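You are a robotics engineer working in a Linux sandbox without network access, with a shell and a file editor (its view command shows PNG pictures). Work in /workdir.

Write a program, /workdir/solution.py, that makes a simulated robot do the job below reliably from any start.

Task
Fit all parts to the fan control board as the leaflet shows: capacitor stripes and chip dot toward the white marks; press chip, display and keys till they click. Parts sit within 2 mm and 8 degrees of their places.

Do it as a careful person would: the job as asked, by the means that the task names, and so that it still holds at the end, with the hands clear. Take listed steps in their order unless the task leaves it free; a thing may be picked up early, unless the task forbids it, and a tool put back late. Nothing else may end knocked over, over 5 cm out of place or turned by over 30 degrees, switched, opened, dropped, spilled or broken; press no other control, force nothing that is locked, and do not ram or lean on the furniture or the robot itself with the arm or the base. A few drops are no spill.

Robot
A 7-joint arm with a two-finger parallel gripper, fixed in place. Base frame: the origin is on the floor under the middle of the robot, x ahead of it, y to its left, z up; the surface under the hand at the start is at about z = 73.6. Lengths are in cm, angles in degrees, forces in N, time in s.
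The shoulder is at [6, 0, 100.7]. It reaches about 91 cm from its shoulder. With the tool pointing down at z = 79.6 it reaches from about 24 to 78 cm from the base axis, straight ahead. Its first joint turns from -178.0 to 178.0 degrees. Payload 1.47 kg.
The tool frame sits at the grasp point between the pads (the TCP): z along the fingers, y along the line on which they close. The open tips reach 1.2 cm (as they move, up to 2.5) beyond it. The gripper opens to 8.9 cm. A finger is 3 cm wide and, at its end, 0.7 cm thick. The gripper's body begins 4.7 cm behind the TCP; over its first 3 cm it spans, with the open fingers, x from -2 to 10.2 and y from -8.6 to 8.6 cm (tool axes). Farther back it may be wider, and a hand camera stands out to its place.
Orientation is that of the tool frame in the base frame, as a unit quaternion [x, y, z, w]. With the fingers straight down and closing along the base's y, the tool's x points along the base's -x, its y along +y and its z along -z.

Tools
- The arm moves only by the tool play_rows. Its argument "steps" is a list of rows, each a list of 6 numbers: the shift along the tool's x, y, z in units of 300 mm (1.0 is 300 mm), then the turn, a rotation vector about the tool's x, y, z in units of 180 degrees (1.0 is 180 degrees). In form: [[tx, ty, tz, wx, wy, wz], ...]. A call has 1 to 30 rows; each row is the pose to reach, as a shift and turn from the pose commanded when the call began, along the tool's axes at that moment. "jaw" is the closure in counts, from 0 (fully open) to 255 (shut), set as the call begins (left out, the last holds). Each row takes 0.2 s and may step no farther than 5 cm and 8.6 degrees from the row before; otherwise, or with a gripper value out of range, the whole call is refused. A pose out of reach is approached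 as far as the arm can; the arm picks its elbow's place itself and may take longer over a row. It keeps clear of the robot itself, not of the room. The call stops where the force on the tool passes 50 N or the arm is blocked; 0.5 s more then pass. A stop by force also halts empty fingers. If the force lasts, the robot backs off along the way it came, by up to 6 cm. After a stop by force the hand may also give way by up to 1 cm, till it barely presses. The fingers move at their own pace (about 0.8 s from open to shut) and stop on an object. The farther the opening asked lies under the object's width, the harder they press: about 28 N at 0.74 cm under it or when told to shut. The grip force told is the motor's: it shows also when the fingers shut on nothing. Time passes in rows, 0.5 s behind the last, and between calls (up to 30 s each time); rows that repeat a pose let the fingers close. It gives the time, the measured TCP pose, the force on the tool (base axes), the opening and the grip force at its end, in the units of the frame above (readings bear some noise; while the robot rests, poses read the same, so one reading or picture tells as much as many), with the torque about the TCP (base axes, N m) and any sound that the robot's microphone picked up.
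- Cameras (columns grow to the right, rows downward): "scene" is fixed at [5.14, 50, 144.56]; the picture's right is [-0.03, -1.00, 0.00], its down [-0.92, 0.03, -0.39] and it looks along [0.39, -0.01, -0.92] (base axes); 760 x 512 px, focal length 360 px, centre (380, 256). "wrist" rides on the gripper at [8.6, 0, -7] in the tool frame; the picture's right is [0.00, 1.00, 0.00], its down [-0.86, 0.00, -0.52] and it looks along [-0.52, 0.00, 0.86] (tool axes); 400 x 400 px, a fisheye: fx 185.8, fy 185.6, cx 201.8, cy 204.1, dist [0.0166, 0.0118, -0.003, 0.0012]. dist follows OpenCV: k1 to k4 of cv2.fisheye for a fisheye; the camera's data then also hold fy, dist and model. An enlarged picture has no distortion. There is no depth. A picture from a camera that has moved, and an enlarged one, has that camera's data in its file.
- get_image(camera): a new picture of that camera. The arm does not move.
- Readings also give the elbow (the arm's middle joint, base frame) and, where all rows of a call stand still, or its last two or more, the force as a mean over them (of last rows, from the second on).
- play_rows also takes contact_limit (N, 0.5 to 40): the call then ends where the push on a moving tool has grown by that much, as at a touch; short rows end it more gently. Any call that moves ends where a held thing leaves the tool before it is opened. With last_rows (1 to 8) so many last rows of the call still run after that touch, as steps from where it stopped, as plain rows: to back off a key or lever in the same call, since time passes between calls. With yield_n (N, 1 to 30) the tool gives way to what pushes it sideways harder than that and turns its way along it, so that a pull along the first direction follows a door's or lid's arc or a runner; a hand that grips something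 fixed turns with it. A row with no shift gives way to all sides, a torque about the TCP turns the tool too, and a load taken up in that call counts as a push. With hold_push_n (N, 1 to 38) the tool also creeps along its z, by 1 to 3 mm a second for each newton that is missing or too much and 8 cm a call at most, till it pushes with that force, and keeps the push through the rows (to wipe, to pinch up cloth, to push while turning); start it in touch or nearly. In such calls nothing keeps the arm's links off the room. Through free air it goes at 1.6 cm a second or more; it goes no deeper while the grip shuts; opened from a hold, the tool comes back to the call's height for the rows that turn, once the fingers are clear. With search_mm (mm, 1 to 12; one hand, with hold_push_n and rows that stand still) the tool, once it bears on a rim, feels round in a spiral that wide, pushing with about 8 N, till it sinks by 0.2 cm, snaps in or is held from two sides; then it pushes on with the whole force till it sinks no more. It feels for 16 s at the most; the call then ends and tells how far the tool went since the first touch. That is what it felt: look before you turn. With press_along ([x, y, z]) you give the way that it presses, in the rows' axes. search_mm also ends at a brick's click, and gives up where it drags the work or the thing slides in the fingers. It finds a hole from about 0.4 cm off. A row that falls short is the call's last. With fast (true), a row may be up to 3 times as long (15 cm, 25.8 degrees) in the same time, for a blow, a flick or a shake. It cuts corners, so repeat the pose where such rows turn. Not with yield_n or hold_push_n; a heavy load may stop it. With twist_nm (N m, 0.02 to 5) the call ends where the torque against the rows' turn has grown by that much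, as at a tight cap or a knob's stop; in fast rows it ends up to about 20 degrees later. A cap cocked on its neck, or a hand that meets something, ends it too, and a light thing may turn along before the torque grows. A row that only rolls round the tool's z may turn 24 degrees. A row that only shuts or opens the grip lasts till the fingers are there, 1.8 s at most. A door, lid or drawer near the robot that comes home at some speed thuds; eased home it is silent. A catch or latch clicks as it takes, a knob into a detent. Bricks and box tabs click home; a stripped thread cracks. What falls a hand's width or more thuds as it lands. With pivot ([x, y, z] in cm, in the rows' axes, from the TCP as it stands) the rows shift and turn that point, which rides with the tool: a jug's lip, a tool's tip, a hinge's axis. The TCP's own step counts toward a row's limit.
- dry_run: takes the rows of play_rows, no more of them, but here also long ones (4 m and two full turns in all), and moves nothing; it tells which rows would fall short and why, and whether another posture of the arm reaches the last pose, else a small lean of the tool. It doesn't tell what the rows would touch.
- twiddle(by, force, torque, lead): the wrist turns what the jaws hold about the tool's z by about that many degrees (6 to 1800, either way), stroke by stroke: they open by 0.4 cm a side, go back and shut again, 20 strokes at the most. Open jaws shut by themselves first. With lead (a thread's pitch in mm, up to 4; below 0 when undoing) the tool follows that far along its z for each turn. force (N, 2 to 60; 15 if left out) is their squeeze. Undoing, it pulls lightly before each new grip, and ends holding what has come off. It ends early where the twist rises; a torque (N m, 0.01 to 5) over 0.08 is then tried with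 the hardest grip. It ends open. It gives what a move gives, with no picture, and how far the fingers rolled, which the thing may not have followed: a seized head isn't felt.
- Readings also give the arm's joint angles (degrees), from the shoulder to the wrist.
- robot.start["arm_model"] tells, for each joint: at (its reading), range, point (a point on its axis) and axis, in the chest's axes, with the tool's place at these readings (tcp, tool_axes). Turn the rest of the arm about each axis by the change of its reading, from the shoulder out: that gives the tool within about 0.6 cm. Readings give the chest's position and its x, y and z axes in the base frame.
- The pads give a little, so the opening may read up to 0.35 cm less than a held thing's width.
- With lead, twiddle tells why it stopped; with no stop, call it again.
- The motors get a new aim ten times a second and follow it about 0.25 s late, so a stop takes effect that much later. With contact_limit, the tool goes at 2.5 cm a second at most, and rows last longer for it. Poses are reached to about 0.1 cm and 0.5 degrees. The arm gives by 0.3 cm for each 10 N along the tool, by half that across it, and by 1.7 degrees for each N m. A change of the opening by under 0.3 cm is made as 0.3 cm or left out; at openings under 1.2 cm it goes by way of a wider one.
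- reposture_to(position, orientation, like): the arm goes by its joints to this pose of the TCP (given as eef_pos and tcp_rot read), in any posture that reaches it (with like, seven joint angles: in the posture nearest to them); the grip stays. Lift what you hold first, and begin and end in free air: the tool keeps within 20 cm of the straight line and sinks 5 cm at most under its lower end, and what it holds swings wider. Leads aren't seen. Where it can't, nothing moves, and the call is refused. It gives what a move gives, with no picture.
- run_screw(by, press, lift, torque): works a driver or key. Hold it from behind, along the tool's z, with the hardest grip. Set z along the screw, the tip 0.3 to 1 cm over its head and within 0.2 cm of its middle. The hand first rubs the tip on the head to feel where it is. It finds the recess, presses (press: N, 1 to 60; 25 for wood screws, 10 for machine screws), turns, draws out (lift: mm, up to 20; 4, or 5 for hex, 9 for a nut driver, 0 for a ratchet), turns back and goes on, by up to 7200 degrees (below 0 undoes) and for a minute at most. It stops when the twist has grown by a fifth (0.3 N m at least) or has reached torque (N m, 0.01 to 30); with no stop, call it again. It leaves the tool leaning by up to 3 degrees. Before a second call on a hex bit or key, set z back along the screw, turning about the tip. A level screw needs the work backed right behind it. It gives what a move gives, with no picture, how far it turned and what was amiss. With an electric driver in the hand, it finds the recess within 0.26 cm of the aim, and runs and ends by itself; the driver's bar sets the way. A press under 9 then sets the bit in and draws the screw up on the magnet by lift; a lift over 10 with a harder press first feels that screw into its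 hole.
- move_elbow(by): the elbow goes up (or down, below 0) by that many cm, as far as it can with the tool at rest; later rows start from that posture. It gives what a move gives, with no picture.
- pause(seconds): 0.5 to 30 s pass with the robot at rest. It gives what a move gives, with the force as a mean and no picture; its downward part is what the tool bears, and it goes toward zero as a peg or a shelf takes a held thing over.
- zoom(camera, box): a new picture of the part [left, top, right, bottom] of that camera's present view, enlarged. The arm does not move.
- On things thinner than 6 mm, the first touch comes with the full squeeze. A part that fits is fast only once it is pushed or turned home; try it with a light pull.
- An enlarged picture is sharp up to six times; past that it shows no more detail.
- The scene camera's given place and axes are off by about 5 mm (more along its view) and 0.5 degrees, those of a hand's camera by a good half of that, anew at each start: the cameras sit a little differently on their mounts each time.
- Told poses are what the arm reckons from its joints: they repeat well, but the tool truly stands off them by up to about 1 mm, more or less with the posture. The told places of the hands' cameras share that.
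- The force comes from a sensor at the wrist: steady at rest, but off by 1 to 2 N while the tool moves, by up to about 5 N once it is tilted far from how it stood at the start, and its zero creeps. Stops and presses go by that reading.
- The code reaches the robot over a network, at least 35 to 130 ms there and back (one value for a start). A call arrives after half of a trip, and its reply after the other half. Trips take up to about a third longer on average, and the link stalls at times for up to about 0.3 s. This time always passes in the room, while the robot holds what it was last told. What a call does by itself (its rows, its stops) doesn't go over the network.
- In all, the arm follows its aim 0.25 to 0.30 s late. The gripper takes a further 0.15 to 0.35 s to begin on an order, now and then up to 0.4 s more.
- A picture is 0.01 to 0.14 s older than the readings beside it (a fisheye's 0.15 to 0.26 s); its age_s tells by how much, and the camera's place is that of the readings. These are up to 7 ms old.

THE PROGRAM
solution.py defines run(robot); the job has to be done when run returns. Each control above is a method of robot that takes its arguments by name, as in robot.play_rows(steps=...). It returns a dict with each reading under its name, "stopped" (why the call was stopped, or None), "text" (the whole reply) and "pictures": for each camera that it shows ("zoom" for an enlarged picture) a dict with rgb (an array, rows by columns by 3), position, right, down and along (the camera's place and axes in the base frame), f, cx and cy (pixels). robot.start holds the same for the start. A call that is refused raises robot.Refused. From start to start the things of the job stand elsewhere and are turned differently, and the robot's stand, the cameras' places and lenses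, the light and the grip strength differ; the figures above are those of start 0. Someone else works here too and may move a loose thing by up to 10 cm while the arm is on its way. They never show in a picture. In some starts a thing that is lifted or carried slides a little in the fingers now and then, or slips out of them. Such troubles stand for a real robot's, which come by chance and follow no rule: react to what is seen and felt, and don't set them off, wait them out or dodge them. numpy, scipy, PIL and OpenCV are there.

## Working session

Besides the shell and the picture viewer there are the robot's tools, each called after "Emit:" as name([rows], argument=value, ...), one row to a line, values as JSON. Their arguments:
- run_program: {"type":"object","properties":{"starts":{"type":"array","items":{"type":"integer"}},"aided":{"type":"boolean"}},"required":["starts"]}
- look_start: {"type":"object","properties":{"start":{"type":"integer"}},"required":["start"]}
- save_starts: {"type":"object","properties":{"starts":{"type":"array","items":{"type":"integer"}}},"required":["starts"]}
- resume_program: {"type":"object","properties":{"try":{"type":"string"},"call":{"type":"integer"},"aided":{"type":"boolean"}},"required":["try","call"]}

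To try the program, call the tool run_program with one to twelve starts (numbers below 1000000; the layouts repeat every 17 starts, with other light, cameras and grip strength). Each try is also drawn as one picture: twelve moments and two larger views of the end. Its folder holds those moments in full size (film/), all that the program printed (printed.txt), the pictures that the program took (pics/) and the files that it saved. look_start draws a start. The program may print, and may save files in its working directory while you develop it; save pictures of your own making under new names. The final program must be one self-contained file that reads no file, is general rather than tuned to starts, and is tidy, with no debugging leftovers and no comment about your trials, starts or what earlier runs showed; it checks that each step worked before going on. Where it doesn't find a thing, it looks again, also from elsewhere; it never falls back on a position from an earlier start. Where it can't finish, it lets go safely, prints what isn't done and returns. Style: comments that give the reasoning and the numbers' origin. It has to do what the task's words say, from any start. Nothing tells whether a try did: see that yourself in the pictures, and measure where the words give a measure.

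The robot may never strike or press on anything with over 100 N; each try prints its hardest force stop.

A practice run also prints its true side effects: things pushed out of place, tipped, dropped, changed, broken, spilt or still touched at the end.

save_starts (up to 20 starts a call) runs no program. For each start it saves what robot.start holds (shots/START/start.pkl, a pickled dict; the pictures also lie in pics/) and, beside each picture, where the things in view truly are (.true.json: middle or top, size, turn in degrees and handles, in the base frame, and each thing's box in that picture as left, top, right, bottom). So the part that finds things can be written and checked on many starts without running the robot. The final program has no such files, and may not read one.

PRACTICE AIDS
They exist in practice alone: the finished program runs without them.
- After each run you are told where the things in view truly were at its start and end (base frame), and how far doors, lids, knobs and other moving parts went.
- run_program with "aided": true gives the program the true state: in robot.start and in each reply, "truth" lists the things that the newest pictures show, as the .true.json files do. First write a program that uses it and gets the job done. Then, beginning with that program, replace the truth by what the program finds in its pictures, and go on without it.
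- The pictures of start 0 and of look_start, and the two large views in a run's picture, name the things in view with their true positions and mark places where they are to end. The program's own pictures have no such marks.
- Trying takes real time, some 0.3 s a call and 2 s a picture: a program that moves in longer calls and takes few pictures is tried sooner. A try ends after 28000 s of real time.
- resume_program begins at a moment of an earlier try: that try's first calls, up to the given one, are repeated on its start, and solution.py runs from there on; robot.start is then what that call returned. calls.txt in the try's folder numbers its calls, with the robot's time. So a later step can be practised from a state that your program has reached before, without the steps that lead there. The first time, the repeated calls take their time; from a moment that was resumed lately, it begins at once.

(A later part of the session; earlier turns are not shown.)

Emit:
run_program(starts=[101,102,103,104,105,106,107,108,109,110,111,112])

```text
start 101: the program ran to its end; ended at 2513 s after 1808 calls; force stops 0; side effects: none; picture: runs/037_start101/film.png
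truly, at the start (base frame, cm): fan control board middle [46.3, 5.5, 76.5], turned 73.0 degrees; round buzzer middle [35.5, 21.9, 75.3], turned 39.0 degrees; terminal strip middle [49.5, 37.2, 76.4], turned -97.0 degrees; blue relay middle [54.9, 36.6, 76.5], turned -97.0 degrees; blue relay middle [54.3, 31.3, 76.5], turned -97.0 degrees; blue relay middle [53.7, 26.0, 76.5], turned -97.0 degrees; small purple capacitor middle [48.2, -20.7, 76.7], turned 83.0 degrees; small purple capacitor middle [47.6, -26.0, 76.7], turned -97.0 degrees; tall brown capacitor middle [32.0, -0.1, 75.4], turned 176.0 degrees; tall brown capacitor middle [48.8, -15.5, 77.0], turned 83.0 degrees; yellow filter capacitor middle [38.3, 27.9, 75.4], turned -157.0 degrees; copper choke middle [58.4, 19.8, 75.3], turned -1.0 degrees; finned board cooler middle [63.8, -33.6, 75.3], turned -97.0 degrees; grey motor capacitor middle [43.1, -32.4, 75.2], turned -153.0 degrees; small transformer middle [48.3, 50.0, 76.2], turned 129.0 degrees; long chip middle [48.3, 26.7, 76.0], turned -97.0 degrees
truly, at the end (base frame, cm): fan control board middle [46.3, 5.6, 76.5], turned 73.0 degrees; round buzzer middle [49.5, 3.4, 78.1], turned 75.0 degrees; terminal strip middle [39.9, -3.3, 78.2], turned 73.0 degrees; blue relay middle [43.4, -4.3, 78.3], turned 73.0 degrees; blue relay middle [44.4, -1.0, 78.3], turned 73.0 degrees; blue relay middle [45.4, 2.4, 78.3], turned 73.0 degrees; small purple capacitor middle [49.3, 15.3, 78.5], turned 73.0 degrees; small purple capacitor middle [48.4, 12.4, 78.5], turned 74.0 degrees; tall brown capacitor middle [46.6, 5.8, 78.8], turned 74.0 degrees; tall brown capacitor middle [47.6, 9.1, 78.8], turned 71.0 degrees; yellow filter capacitor middle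 [41.1, 0.6, 78.4], turned -107.0 degrees; copper choke middle [42.1, 4.0, 78.4], turned 74.0 degrees; finned board cooler middle [44.6, 12.2, 78.7], turned -107.0 degrees; grey motor capacitor middle [45.9, 16.4, 78.7], turned -108.0 degrees; small transformer middle [43.3, 7.8, 78.9], turned 73.0 degrees; long chip middle [48.2, -0.7, 78.3], turned 73.0 degrees
relay: held like this, it cannot reach its seat
relay: held like this, it cannot reach its seat
yellow capacitor: held like this, it cannot reach its seat
yellow capacitor: it does not stand in its seat
yellow capacitor: stopped on the way down (stopped in row 3: the force on the tool changed by as much as was asked; the commanded pose now lies on the row's line, as far along as the tool got)
yellow capacitor: held like this, it cannot reach its seat
All parts are fitted.

start 102: the program ran to its end; ended at 1374 s after 964 calls; force stops 1, the hardest at 58 N; side effects: none; picture: runs/037_start102/film.png
truly, at the start (base frame, cm): fan control board middle [32.2, 42.2, 75.6], turned -42.0 degrees; round buzzer middle [31.4, 75.0, 74.3], turned 57.0 degrees; terminal strip middle [9.1, 63.4, 75.5], turned -47.0 degrees; blue relay middle [13.1, 67.2, 75.5], turned -47.0 degrees; blue relay middle [16.7, 63.3, 75.5], turned -47.0 degrees; blue relay middle [20.3, 59.4, 75.5], turned -47.0 degrees; small purple capacitor middle [52.7, 25.2, 75.7], turned 133.0 degrees; small purple capacitor middle [56.3, 21.3, 75.7], turned -47.0 degrees; tall brown capacitor middle [65.1, 29.2, 74.4], turned -155.0 degrees; tall brown capacitor middle [49.0, 29.0, 76.0], turned 133.0 degrees; yellow filter capacitor middle [7.1, 48.4, 74.1], turned 148.0 degrees; copper choke middle [25.2,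 76.8, 74.3], turned -120.0 degrees; finned board cooler middle [25.1, 28.9, 74.4], turned 30.0 degrees; grey motor capacitor middle [35.4, 54.3, 74.3], turned 142.0 degrees; small transformer middle [7.9, 74.4, 75.2], turned -84.0 degrees; long chip middle [16.4, 55.7, 75.0], turned -47.0 degrees
truly, at the end (base frame, cm): fan control board middle [32.2, 42.2, 75.6], turned -42.0 degrees; round buzzer middle [28.9, 40.4, 77.1], turned -41.0 degrees; terminal strip middle [27.1, 51.8, 77.3], turned 138.0 degrees; blue relay middle [29.8, 44.4, 77.3], turned -43.0 degrees; blue relay middle [24.6, 49.2, 77.3], turned -42.0 degrees; blue relay middle [27.2, 46.8, 77.3], turned -43.0 degrees; small purple capacitor middle [37.4, 37.4, 77.5], turned -42.0 degrees; small purple capacitor middle [39.7, 35.3, 77.5], turned -42.0 degrees; tall brown capacitor middle [56.4, 3.4, 74.4], turned -35.0 degrees; tall brown capacitor middle [49.1, 29.1, 76.0], turned 134.0 degrees; yellow filter capacitor middle [7.1, 48.4, 74.1], turned 148.0 degrees; copper choke middle [25.2, 76.8, 74.3], turned -120.0 degrees; finned board cooler middle [25.1, 28.9, 74.4], turned 30.0 degrees; grey motor capacitor middle [35.4, 54.3, 74.3], turned 142.0 degrees; small transformer middle [7.9, 74.4, 75.2], turned -84.0 degrees; long chip middle [25.8, 43.2, 77.3], turned -42.0 degrees
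brown capacitor: stopped on the way (the force on the tool passed its limit at 58 N (the readings are from after the stop); the commanded pose is now the measured one)
brown capacitor: cannot reshape array of size 1 into shape (4,4)
brown capacitor: cannot reshape array of size 1 into shape (4,4)
brown capacitor: cannot reshape array of size 1 into shape (4,4)
brown capacitor: cannot reshape array of size 1 into shape (4,4)
Not fitted: brown capacitor, brown capacitor, choke, yellow capacitor, grey capacitor, cooler, transformer

start 103: the program ran to its end; ended at 2320 s after 2084 calls; force stops 0; side effects: none; picture: runs/037_start103/film.png
truly, at the start (base frame, cm): fan control board middle [35.9, 45.8, 76.7], turned -45.0 degrees; round buzzer middle [25.9, 76.7, 75.5], turned 140.0 degrees; terminal strip middle [10.7, 65.9, 76.6], turned -43.0 degrees; blue relay middle [14.3, 69.8, 76.7], turned -43.0 degrees; blue relay middle [18.2, 66.2, 76.7], turned -43.0 degrees; blue relay middle [22.1, 62.6, 76.7], turned -43.0 degrees; small purple capacitor middle [60.6, 27.0, 76.9], turned -43.0 degrees; tall brown capacitor middle [33.7, 30.9, 75.6], turned -14.0 degrees; tall brown capacitor middle [52.8, 34.2, 77.2], turned 137.0 degrees; yellow filter capacitor middle [-2.0, 62.2, 75.3], turned 1.0 degrees; copper choke middle [31.9, 65.8, 75.5], turned -131.0 degrees; finned board cooler middle [26.9, 25.2, 75.5], turned 154.0 degrees; grey motor capacitor middle [49.6, 48.3, 75.4], turned -113.0 degrees; small transformer middle [4.3, 70.7, 76.4], turned 164.0 degrees; long chip middle [18.5, 58.6, 76.2], turned -43.0 degrees; two-digit display middle [14.6, 62.3, 76.4], turned -43.0 degrees
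truly, at the end (base frame, cm): fan control board middle [35.9, 45.8, 76.7], turned -45.0 degrees; round buzzer middle [25.9, 76.7, 75.5], turned 140.0 degrees; terminal strip middle [10.7, 65.9, 76.6], turned -43.0 degrees; blue relay middle [14.3, 69.8, 76.7], turned -43.0 degrees; blue relay middle [18.2, 66.2, 76.7], turned -43.0 degrees; blue relay middle [22.1, 62.6, 76.7], turned -43.0 degrees; small purple capacitor middle [60.6, 27.0, 76.9], turned -43.0 degrees; tall brown capacitor middle [33.7, 30.9, 75.6], turned -14.0 degrees; tall brown capacitor middle [52.8, 34.2, 77.2], turned 137.0 degrees; yellow filter capacitor middle [-2.0, 62.2, 75.3], turned 1.0 degrees; copper choke middle [31.9, 65.8, 75.5], turned -131.0 degrees; finned board cooler middle [26.9, 25.2, 75.5], turned 154.0 degrees; grey motor capacitor middle [49.6, 48.3, 75.4], turned -113.0 degrees; small transformer middle [4.3, 70.7, 76.4], turned 164.0 degrees; long chip middle [29.6, 47.1, 78.5], turned -45.0 degrees; two-digit display middle [26.1, 50.6, 78.7], turned -45.0 degrees
red key: it is nowhere in sight
red key: it is nowhere in sight
red key: it is nowhere in sight
Not fitted: red key, terminal strip, buzzer, relay, relay, relay, purple capacitor, purple capacitor, brown capacitor, brown capacitor, choke, yellow capacitor, grey capacitor, cooler, transformer

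start 104: the program ran to its end; ended at 2368 s after 1633 calls; force stops 0; side effects: none; picture: runs/037_start104/film.png
truly, at the start (base frame, cm): fan control board middle [50.9, 11.1, 77.0], turned -80.0 degrees; round buzzer middle [55.7, 50.9, 75.7], turned -31.0 degrees; terminal strip middle [45.5, 42.7, 76.9], turned -87.0 degrees; blue relay middle [50.9, 43.0, 76.9], turned -87.0 degrees; blue relay middle [51.2, 37.7, 76.9], turned -87.0 degrees; blue relay middle [51.5, 32.4, 76.9], turned -87.0 degrees; small purple capacitor middle [54.0, -14.6, 77.1], turned 93.0 degrees; small purple capacitor middle [54.3, -19.9, 77.1], turned -87.0 degrees; tall brown capacitor middle [74.0, -16.5, 75.8], turned -13.0 degrees; tall brown capacitor middle [53.7, -9.3, 77.4], turned 93.0 degrees; yellow filter capacitor middle [33.8, 47.1, 75.5], turned 116.0 degrees; copper choke middle [53.3, 56.6, 75.7], turned 15.0 degrees; finned board cooler middle [33.2, -11.4, 75.8], turned -113.0 degrees; grey motor capacitor middle [65.3, -32.2, 75.7], turned -49.0 degrees; small transformer middle [45.7, 51.3, 76.6], turned 76.0 degrees; long chip middle [46.1, 32.1, 76.4], turned -87.0 degrees
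truly, at the end (base frame, cm): fan control board middle [51.0, 11.1, 77.0], turned -80.0 degrees; round buzzer middle [47.2, 11.7, 78.5], turned 101.0 degrees; terminal strip middle [52.7, 21.9, 78.7], turned 100.0 degrees; blue relay middle [49.8, 17.8, 78.7], turned -80.0 degrees; blue relay middle [49.1, 21.3, 78.7], turned -80.0 degrees; blue relay middle [50.4, 14.4, 78.7], turned -79.0 degrees; small purple capacitor middle [52.2, 4.1, 78.9], turned -80.0 degrees; small purple capacitor middle [52.8, 1.1, 78.9], turned -80.0 degrees; tall brown capacitor middle [51.4, 7.4, 79.2], turned -78.0 degrees; tall brown capacitor middle [50.8, 10.8, 79.2], turned -81.0 degrees; yellow filter capacitor middle [53.4, 18.0, 78.9], turned -80.0 degrees; copper choke middle [54.0, 14.5, 78.9], turned 102.0 degrees; finned board cooler middle [55.6, 6.1, 79.2], turned 100.0 degrees; grey motor capacitor middle [56.3, 1.8, 79.1], turned 100.0 degrees; small transformer middle [54.8, 10.5, 79.3], turned -80.0 degrees; long chip middle [46.5, 15.8, 78.7], turned -80.0 degrees
brown capacitor: no free way leads there
brown capacitor: no free way leads there
brown capacitor: no free way leads there
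All parts are fitted.

start 105: the program ran to its end; ended at 2473 s after 1699 calls; force stops 0; side effects: none; picture: runs/037_start105/film.png
truly, at the start (base frame, cm): fan control board middle [44.7, 44.4, 75.4], turned -56.0 degrees; round buzzer middle [12.1, 75.9, 74.2], turned 120.0 degrees; terminal strip middle [20.0, 63.8, 75.3], turned -49.0 degrees; blue relay middle [24.0, 67.4, 75.3], turned -49.0 degrees; blue relay middle [27.5, 63.4, 75.3], turned -49.0 degrees; blue relay middle [31.0, 59.4, 75.3], turned -49.0 degrees; small purple capacitor middle [62.1, 24.0, 75.6], turned 131.0 degrees; small purple capacitor middle [65.6, 20.0, 75.6], turned -49.0 degrees; tall brown capacitor middle [46.4, 23.7, 74.2], turned -137.0 degrees; tall brown capacitor middle [58.6, 28.0, 75.9], turned 131.0 degrees; yellow filter capacitor middle [35.2, 74.0, 74.0], turned 93.0 degrees; copper choke middle [42.8, 76.5, 74.2], turned -121.0 degrees; finned board cooler middle [41.9, 24.3, 74.2], turned 98.0 degrees; grey motor capacitor middle [65.2, 11.8, 74.1], turned 74.0 degrees; small transformer middle [20.7, 47.2, 75.1], turned -54.0 degrees; long chip middle [27.0, 55.8, 74.9], turned -49.0 degrees
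truly, at the end (base frame, cm): fan control board middle [44.8, 44.5, 75.4], turned -56.0 degrees; round buzzer middle [41.1, 43.4, 77.0], turned -56.0 degrees; terminal strip middle [42.0, 55.0, 77.1], turned 124.0 degrees; blue relay middle [42.9, 47.2, 77.1], turned -56.0 degrees; blue relay middle [39.0, 53.0, 77.1], turned -56.0 degrees; blue relay middle [40.9, 50.1, 77.1], turned -56.0 degrees; small purple capacitor middle [48.8, 38.6, 77.4], turned -57.0 degrees; small purple capacitor middle [50.5, 36.0, 77.4], turned -56.0 degrees; tall brown capacitor middle [44.7, 44.1, 77.7], turned -56.0 degrees; tall brown capacitor middle [46.7, 41.2, 77.7], turned -57.0 degrees; yellow filter capacitor middle [44.2, 51.7, 77.3], turned -56.0 degrees; copper choke middle [46.2, 48.7, 77.3], turned 126.0 degrees; finned board cooler middle [51.0, 41.7, 77.6], turned 124.0 degrees; grey motor capacitor middle [53.5, 38.1, 77.6], turned -56.0 degrees; small transformer middle [48.5, 45.4, 77.8], turned -56.0 degrees; long chip middle [38.8, 46.9, 77.2], turned -56.0 degrees
choke: no free way leads there
choke: no free way leads there
choke: no free way leads there
All parts are fitted.

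start 106: the program ran to its end; ended at 2423 s after 1705 calls; force stops 0; side effects: none; picture: runs/037_start106/film.png
truly, at the start (base frame, cm): fan control board middle [43.6, 29.4, 76.8], turned 60.0 degrees; round buzzer middle [34.7, 65.7, 75.5], turned -73.0 degrees; terminal strip middle [45.8, 61.2, 76.7], turned -95.0 degrees; blue relay middle [51.2, 60.7, 76.7], turned -95.0 degrees; blue relay middle [50.8, 55.4, 76.7], turned -95.0 degrees; blue relay middle [50.3, 50.2, 76.7], turned -95.0 degrees; small purple capacitor middle [46.2, 3.2, 76.9], turned 85.0 degrees; small purple capacitor middle [45.8, -2.0, 76.9], turned -95.0 degrees; tall brown capacitor middle [46.7, 8.5, 77.2], turned 85.0 degrees; yellow filter capacitor middle [56.7, 64.9, 76.0], turned -169.0 degrees; copper choke middle [53.1, 68.9, 75.6], turned -125.0 degrees; finned board cooler middle [27.0, 27.0, 75.6], turned 121.0 degrees; grey motor capacitor middle [47.6, -13.2, 75.5], turned -171.0 degrees; small transformer middle [37.3, 74.8, 76.4], turned 70.0 degrees; long chip middle [44.9, 50.6, 76.2], turned -95.0 degrees; two-digit display middle [45.4, 55.9, 76.4], turned -95.0 degrees
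truly, at the end (base frame, cm): 
chip: stopped on the way (the held thing left the tool; the commanded pose is now the measured one)
chip: it is not where it was seen
Not fitted: chip, white key, white key, white key, red key, terminal strip, buzzer, relay, relay, relay, purple capacitor, purple capacitor, brown capacitor, brown capacitor, choke, yellow capacitor, grey capacitor, cooler, transformer

start 107: the program ran to its end; ended at 2347 s after 1657 calls; force stops 0; side effects: none; picture: runs/037_start107/film.png
truly, at the start (base frame, cm): fan control board middle [35.6, 41.3, 76.4], turned -48.0 degrees; round buzzer middle [18.2, 67.1, 76.3], turned -166.0 degrees; terminal strip middle [9.7, 59.6, 76.3], turned -42.0 degrees; blue relay middle [13.3, 63.7, 76.4], turned -42.0 degrees; blue relay middle [17.2, 60.2, 76.4], turned -42.0 degrees; blue relay middle [21.2, 56.7, 76.4], turned -42.0 degrees; tall brown capacitor middle [31.9, 26.0, 75.2], turned -82.0 degrees; tall brown capacitor middle [52.5, 29.0, 76.9], turned 139.0 degrees; yellow filter capacitor middle [6.6, 73.9, 75.0], turned -104.0 degrees; copper choke middle [8.6, 44.8, 75.2], turned 39.0 degrees; finned board cooler middle [69.7, 21.4, 75.2], turned -31.0 degrees; grey motor capacitor middle [50.5, 0.4, 75.1], turned 74.0 degrees; small transformer middle [-1.9, 61.6, 76.1], turned 76.0 degrees; long chip middle [17.6, 52.6, 75.9], turned -42.0 degrees; two-digit display middle [13.7, 56.1, 76.1], turned -42.0 degrees; capacitor foam pad middle [54.7, 23.4, 75.1], turned -41.0 degrees
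truly, at the end (base frame, cm): fan control board middle [35.8, 41.3, 76.4], turned -47.0 degrees; round buzzer middle [32.4, 39.7, 78.0], turned -48.0 degrees; terminal strip middle [31.5, 51.3, 78.1], turned 133.0 degrees; blue relay middle [28.9, 48.9, 78.2], turned -48.0 degrees; blue relay middle [31.2, 46.3, 78.2], turned -47.0 degrees; blue relay middle [33.6, 43.7, 78.2], turned -47.0 degrees; small purple capacitor middle [40.6, 36.0, 78.4], turned -47.0 degrees; small purple capacitor middle [42.7, 33.8, 78.4], turned -48.0 degrees; tall brown capacitor middle [35.9, 40.9, 78.7], turned -47.0 degrees; tall brown capacitor middle [38.2, 38.3, 78.7], turned -47.0 degrees; yellow filter capacitor middle [34.2, 48.3, 78.3], turned 133.0 degrees; copper choke middle [36.6, 45.7, 78.3], turned 129.0 degrees; finned board cooler middle [42.4, 39.4, 78.6], turned 133.0 degrees; grey motor capacitor middle [45.4, 36.2, 78.6], turned 133.0 degrees; small transformer middle [39.4, 42.8, 78.8], turned -47.0 degrees; long chip middle [29.5, 42.8, 78.2], turned -47.0 degrees
buzzer: it sticks in the foam
relay: it is not where it was seen
brown capacitor: no free way leads there
All parts are fitted.

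start 108: the program ran to its end; ended at 2329 s after 1579 calls; force stops 0; side effects: none; picture: runs/037_start108/film.png
truly, at the start (base frame, cm): fan control board middle [44.7, -0.6, 75.4], turned -97.0 degrees; round buzzer middle [33.3, 16.8, 74.1], turned -148.0 degrees; terminal strip middle [43.9, 30.0, 75.3], turned -94.0 degrees; blue relay middle [49.2, 29.6, 75.3], turned -94.0 degrees; blue relay middle [48.9, 24.3, 75.3], turned -94.0 degrees; blue relay middle [48.5, 19.0, 75.3], turned -94.0 degrees; small purple capacitor middle [45.1, -27.9, 75.5], turned 86.0 degrees; small purple capacitor middle [44.7, -33.2, 75.5], turned -94.0 degrees; tall brown capacitor middle [54.4, -36.7, 74.2], turned -98.0 degrees; tall brown capacitor middle [45.5, -22.7, 75.8], turned 86.0 degrees; yellow filter capacitor middle [56.3, 12.1, 73.9], turned -72.0 degrees; copper choke middle [30.1, 28.7, 74.1], turned 106.0 degrees; finned board cooler middle [65.4, -33.2, 74.2], turned 149.0 degrees; grey motor capacitor middle [32.5, -1.6, 74.1], turned -61.0 degrees; small transformer middle [27.7, 20.1, 75.0], turned 69.0 degrees; long chip middle [43.1, 19.4, 74.8], turned -94.0 degrees
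truly, at the end (base frame, cm): fan control board middle [44.8, -0.6, 75.4], turned -97.0 degrees; round buzzer middle [41.3, 1.0, 76.9], turned 81.0 degrees; terminal strip middle [49.6, 9.2, 77.1], turned 83.0 degrees; blue relay middle [45.2, 2.7, 77.1], turned -97.0 degrees; blue relay middle [45.6, 6.1, 77.1], turned -97.0 degrees; blue relay middle [46.0, 9.6, 77.1], turned -97.0 degrees; small purple capacitor middle [43.9, -7.6, 77.3], turned -97.0 degrees; small purple capacitor middle [43.5, -10.7, 77.3], turned -97.0 degrees; tall brown capacitor middle [44.5, -0.9, 77.6], turned -97.0 degrees; tall brown capacitor middle [44.1, -4.3, 77.6], turned -97.0 degrees; yellow filter capacitor middle [49.1, 5.2, 77.3], turned -97.0 degrees; copper choke middle [48.7, 1.6, 77.3], turned 83.0 degrees; finned board cooler middle [47.6, -6.8, 77.6], turned 83.0 degrees; grey motor capacitor middle [47.1, -11.2, 77.5], turned 83.0 degrees; small transformer middle [48.1, -2.3, 77.7], turned -97.0 degrees; long chip middle [41.8, 5.2, 77.1], turned -97.0 degrees
relay: stopped on the way (the held thing left the tool; the commanded pose is now the measured one)
All parts are fitted.

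start 109: the program ran to its end; ended at 2022 s after 1488 calls; force stops 0; side effects: none; picture: runs/037_start109/film.png
truly, at the start (base frame, cm): fan control board middle [44.5, 37.4, 76.2], turned -50.0 degrees; round buzzer middle [7.7, 52.7, 75.0], turned -126.0 degrees; terminal strip middle [19.9, 56.6, 76.1], turned -48.0 degrees; blue relay middle [24.0, 60.2, 76.2], turned -48.0 degrees; blue relay middle [27.5, 56.2, 76.2], turned -48.0 degrees; blue relay middle [31.0, 52.3, 76.2], turned -48.0 degrees; small purple capacitor middle [62.3, 17.0, 76.4], turned 132.0 degrees; small purple capacitor middle [65.8, 13.1, 76.4], turned -48.0 degrees; tall brown capacitor middle [38.5, 13.5, 75.0], turned 110.0 degrees; tall brown capacitor middle [58.8, 21.0, 76.7], turned 132.0 degrees; yellow filter capacitor middle [12.9, 59.6, 74.8], turned 111.0 degrees; copper choke middle [38.7, 67.5, 75.0], turned -142.0 degrees; finned board cooler middle [71.4, 23.0, 75.0], turned 130.0 degrees; grey motor capacitor middle [83.6, 27.9, 74.9], turned -107.0 degrees; small transformer middle [14.6, 44.5, 75.9], turned -22.0 degrees; long chip middle [27.0, 48.7, 75.7], turned -48.0 degrees
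truly, at the end (base frame, cm): fan control board middle [44.5, 37.4, 76.2], turned -50.0 degrees; round buzzer middle [41.0, 36.0, 77.8], turned -49.0 degrees; terminal strip middle [40.8, 47.6, 77.9], turned 130.0 degrees; blue relay middle [38.0, 45.4, 78.0], turned -50.0 degrees; blue relay middle [42.4, 40.0, 78.0], turned -50.0 degrees; blue relay middle [40.2, 42.7, 78.0], turned -50.0 degrees; small purple capacitor middle [51.0, 29.5, 78.2], turned -51.0 degrees; small purple capacitor middle [49.0, 31.9, 78.2], turned -50.0 degrees; tall brown capacitor middle [44.5, 37.0, 78.5], turned -50.0 degrees; tall brown capacitor middle [46.8, 34.3, 78.5], turned -50.0 degrees; yellow filter capacitor middle [43.3, 44.6, 78.1], turned -50.0 degrees; copper choke middle [45.6, 41.8, 78.1], turned 128.0 degrees; finned board cooler middle [51.0, 35.2, 78.4], turned 130.0 degrees; grey motor capacitor middle [53.8, 31.8, 78.4], turned -51.0 degrees; small transformer middle [48.1, 38.7, 78.6], turned -50.0 degrees; long chip middle [38.3, 39.3, 78.0], turned -50.0 degrees
yellow capacitor: it is not where it was seen
All parts are fitted.

start 110: the program ran to its end; ended at 2365 s after 1685 calls; force stops 0; side effects: none; picture: runs/037_start110/film.png
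truly, at the start (base frame, cm): fan control board middle [41.0, 47.7, 76.2], turned -40.0 degrees; round buzzer middle [4.2, 65.2, 74.9], turned 154.0 degrees; terminal strip middle [15.2, 65.9, 76.1], turned -40.0 degrees; blue relay middle [18.6, 70.0, 76.1], turned -40.0 degrees; blue relay middle [22.7, 66.6, 76.1], turned -40.0 degrees; blue relay middle [26.8, 63.2, 76.1], turned -40.0 degrees; small purple capacitor middle [62.8, 32.9, 76.4], turned 140.0 degrees; small purple capacitor middle [66.9, 29.5, 76.4], turned -40.0 degrees; tall brown capacitor middle [31.3, 26.7, 75.0], turned 180.0 degrees; tall brown capacitor middle [58.8, 36.3, 76.7], turned 140.0 degrees; yellow filter capacitor middle [24.3, 52.2, 74.8], turned 170.0 degrees; copper choke middle [14.2, 74.1, 74.9], turned -122.0 degrees; finned board cooler middle [45.7, 24.0, 75.0], turned -31.0 degrees; grey motor capacitor middle [42.3, 65.5, 74.9], turned -41.0 degrees; small transformer middle [27.1, 79.9, 75.9], turned -68.0 degrees; long chip middle [23.3, 59.1, 75.7], turned -40.0 degrees
truly, at the end (base frame, cm): fan control board middle [41.1, 47.7, 76.2], turned -40.0 degrees; round buzzer middle [37.8, 45.7, 77.8], turned -38.0 degrees; terminal strip middle [35.5, 57.1, 77.9], turned 140.0 degrees; blue relay middle [35.8, 52.1, 77.9], turned -40.0 degrees; blue relay middle [33.2, 54.4, 77.9], turned -40.0 degrees; blue relay middle [38.5, 49.9, 77.9], turned -41.0 degrees; small purple capacitor middle [48.9, 41.1, 78.2], turned -41.0 degrees; small purple capacitor middle [46.5, 43.1, 78.2], turned -39.0 degrees; tall brown capacitor middle [41.1, 47.4, 78.5], turned -40.0 degrees; tall brown capacitor middle [43.8, 45.1, 78.5], turned -41.0 degrees; yellow filter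 capacitor middle [38.6, 54.5, 78.1], turned -40.0 degrees; copper choke middle [41.3, 52.2, 78.1], turned -41.0 degrees; finned board cooler middle [47.8, 46.8, 78.4], turned 140.0 degrees; grey motor capacitor middle [51.2, 43.9, 78.4], turned -40.0 degrees; small transformer middle [44.4, 49.7, 78.6], turned -40.0 degrees; long chip middle [34.6, 48.4, 78.0], turned -40.0 degrees
All parts are fitted.

start 111: the program ran to its end; ended at 2068 s after 1420 calls; force stops 0; side effects: none; picture: runs/037_start111/film.png
truly, at the start (base frame, cm): fan control board middle [40.6, 5.9, 75.5], turned -9.0 degrees; round buzzer middle [34.8, 48.3, 74.2], turned -86.0 degrees; terminal strip middle [40.9, 35.4, 75.4], turned -89.0 degrees; blue relay middle [46.3, 35.5, 75.4], turned -89.0 degrees; blue relay middle [46.4, 30.2, 75.4], turned -89.0 degrees; blue relay middle [46.5, 24.9, 75.4], turned -89.0 degrees; small purple capacitor middle [47.4, -22.2, 75.6], turned 91.0 degrees; small purple capacitor middle [47.5, -27.5, 75.6], turned -89.0 degrees; tall brown capacitor middle [31.1, -37.5, 74.3], turned 45.0 degrees; tall brown capacitor middle [47.3, -16.9, 75.9], turned 91.0 degrees; yellow filter capacitor middle [44.9, 46.4, 74.0], turned -61.0 degrees; copper choke middle [36.9, 39.9, 74.2], turned -14.0 degrees; finned board cooler middle [40.8, -36.7, 74.3], turned -150.0 degrees; grey motor capacitor middle [59.1, -19.1, 74.2], turned -47.0 degrees; small transformer middle [57.0, 44.8, 75.1], turned -145.0 degrees; long chip middle [41.1, 24.8, 74.9], turned -89.0 degrees
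truly, at the end (base frame, cm): fan control board middle [40.6, 5.9, 75.5], turned -9.0 degrees; round buzzer middle [38.8, 2.6, 77.0], turned 171.0 degrees; terminal strip middle [31.0, 11.1, 77.2], turned -9.0 degrees; blue relay middle [37.4, 6.5, 77.2], turned -9.0 degrees; blue relay middle [33.9, 7.0, 77.2], turned -9.0 degrees; blue relay middle [30.5, 7.6, 77.2], turned -9.0 degrees; small purple capacitor middle [47.6, 4.8, 77.4], turned -11.0 degrees; small purple capacitor middle [50.7, 4.3, 77.4], turned -9.0 degrees; tall brown capacitor middle [40.9, 5.7, 77.7], turned -11.0 degrees; tall brown capacitor middle [44.4, 5.2, 77.7], turned -9.0 degrees; yellow filter capacitor middle [35.0, 10.5, 77.4], turned -9.0 degrees; copper choke middle [38.5, 9.9, 77.4], turned 172.0 degrees; finned board cooler middle [46.9, 8.6, 77.7], turned 171.0 degrees; grey motor capacitor middle [51.3, 7.9, 77.6], turned 171.0 degrees; small transformer middle [42.5, 9.3, 77.8], turned -9.0 degrees; long chip middle [34.7, 3.2, 77.2], turned -9.0 degrees
choke: stopped on the way (the held thing left the tool; the commanded pose is now the measured one)
grey capacitor: stopped on the way (the held thing left the tool; the commanded pose is now the measured one)
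All parts are fitted.

start 112: the program ran to its end; ended at 1659 s after 1624 calls; force stops 0; side effects: none; picture: runs/037_start112/film.png
truly, at the start (base frame, cm): fan control board middle [37.2, 45.8, 76.0], turned -46.0 degrees; round buzzer middle [1.5, 71.4, 74.7], turned -166.0 degrees; terminal strip middle [12.2, 65.9, 75.9], turned -45.0 degrees; blue relay middle [16.0, 69.7, 75.9], turned -45.0 degrees; blue relay middle [19.7, 65.9, 75.9], turned -45.0 degrees; blue relay middle [23.4, 62.1, 75.9], turned -45.0 degrees; small purple capacitor middle [55.2, 30.0, 76.1], turned -79.0 degrees; small purple capacitor middle [60.3, 24.8, 76.1], turned -45.0 degrees; tall brown capacitor middle [38.9, 26.2, 74.8], turned -96.0 degrees; tall brown capacitor middle [52.8, 32.4, 76.4], turned 135.0 degrees; yellow filter capacitor middle [24.4, 81.3, 74.5], turned 50.0 degrees; copper choke middle [14.6, 76.8, 74.8], turned -174.0 degrees; finned board cooler middle [63.1, 11.9, 74.8], turned 121.0 degrees; grey motor capacitor middle [44.4, 13.6, 74.7], turned -149.0 degrees; small transformer middle [8.4, 52.5, 75.6], turned -125.0 degrees; long chip middle [19.6, 58.3, 75.4], turned -45.0 degrees
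truly, at the end (base frame, cm): 
white key: stopped on the way (the held thing left the tool; the commanded pose is now the measured one)
white key: it is nowhere in sight
white key: it is nowhere in sight
white key: it is nowhere in sight
Not fitted: white key, red key, terminal strip, buzzer, relay, relay, relay, purple capacitor, purple capacitor, brown capacitor, brown capacitor, choke, yellow capacitor, grey capacitor, cooler, transformer
```

```bash
cd /workdir; tail -32 runs/037_start102/calls.txt; ls runs/037_start102/pics | sort -n | tail -12; cat runs/037_start102/printed.txt | cut -c1-100
```

```text
933 1312.1 s reposture_to
934 1313.4 s pause
935 1313.5 s zoom
936 1315.6 s play_rows
937 1317.5 s play_rows
938 1319.2 s play_rows
939 1321.2 s play_rows
940 1322.6 s play_rows
941 1324.1 s play_rows
942 1325.4 s pause
943 1325.5 s zoom
944 1331.2 s reposture_to
945 1332.2 s reposture_to
946 1333.5 s pause
947 1333.6 s zoom
948 1336.7 s play_rows
949 1339.3 s play_rows
950 1340.7 s play_rows
951 1342.6 s play_rows
952 1346.4 s reposture_to
953 1347.7 s pause
954 1347.8 s zoom
955 1349.9 s reposture_to
956 1351.2 s pause
957 1351.3 s zoom
958 1356.1 s reposture_to
959 1357.4 s pause
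960 1357.5 s zoom
961 1363.3 s play_rows
962 1370.3 s reposture_to
963 1372.7 s reposture_to
964 1374.0 s pause
995_zoom.json
995_zoom.png
1003_zoom.json
1003_zoom.png
1007_zoom.json
1007_zoom.png
1015_zoom.json
1015_zoom.png
1018_zoom.json
1018_zoom.png
1021_zoom.json
1021_zoom.png
brown capacitor: stopped on the way (the force on the tool passed its limit at 58 N (the readings ar
brown capacitor: cannot reshape array of size 1 into shape (4,4)
brown capacitor: cannot reshape array of size 1 into shape (4,4)
brown capacitor: cannot reshape array of size 1 into shape (4,4)
brown capacitor: cannot reshape array of size 1 into shape (4,4)
Not fitted: brown capacitor, brown capacitor, choke, yellow capacitor, grey capacitor, cooler, trans
```

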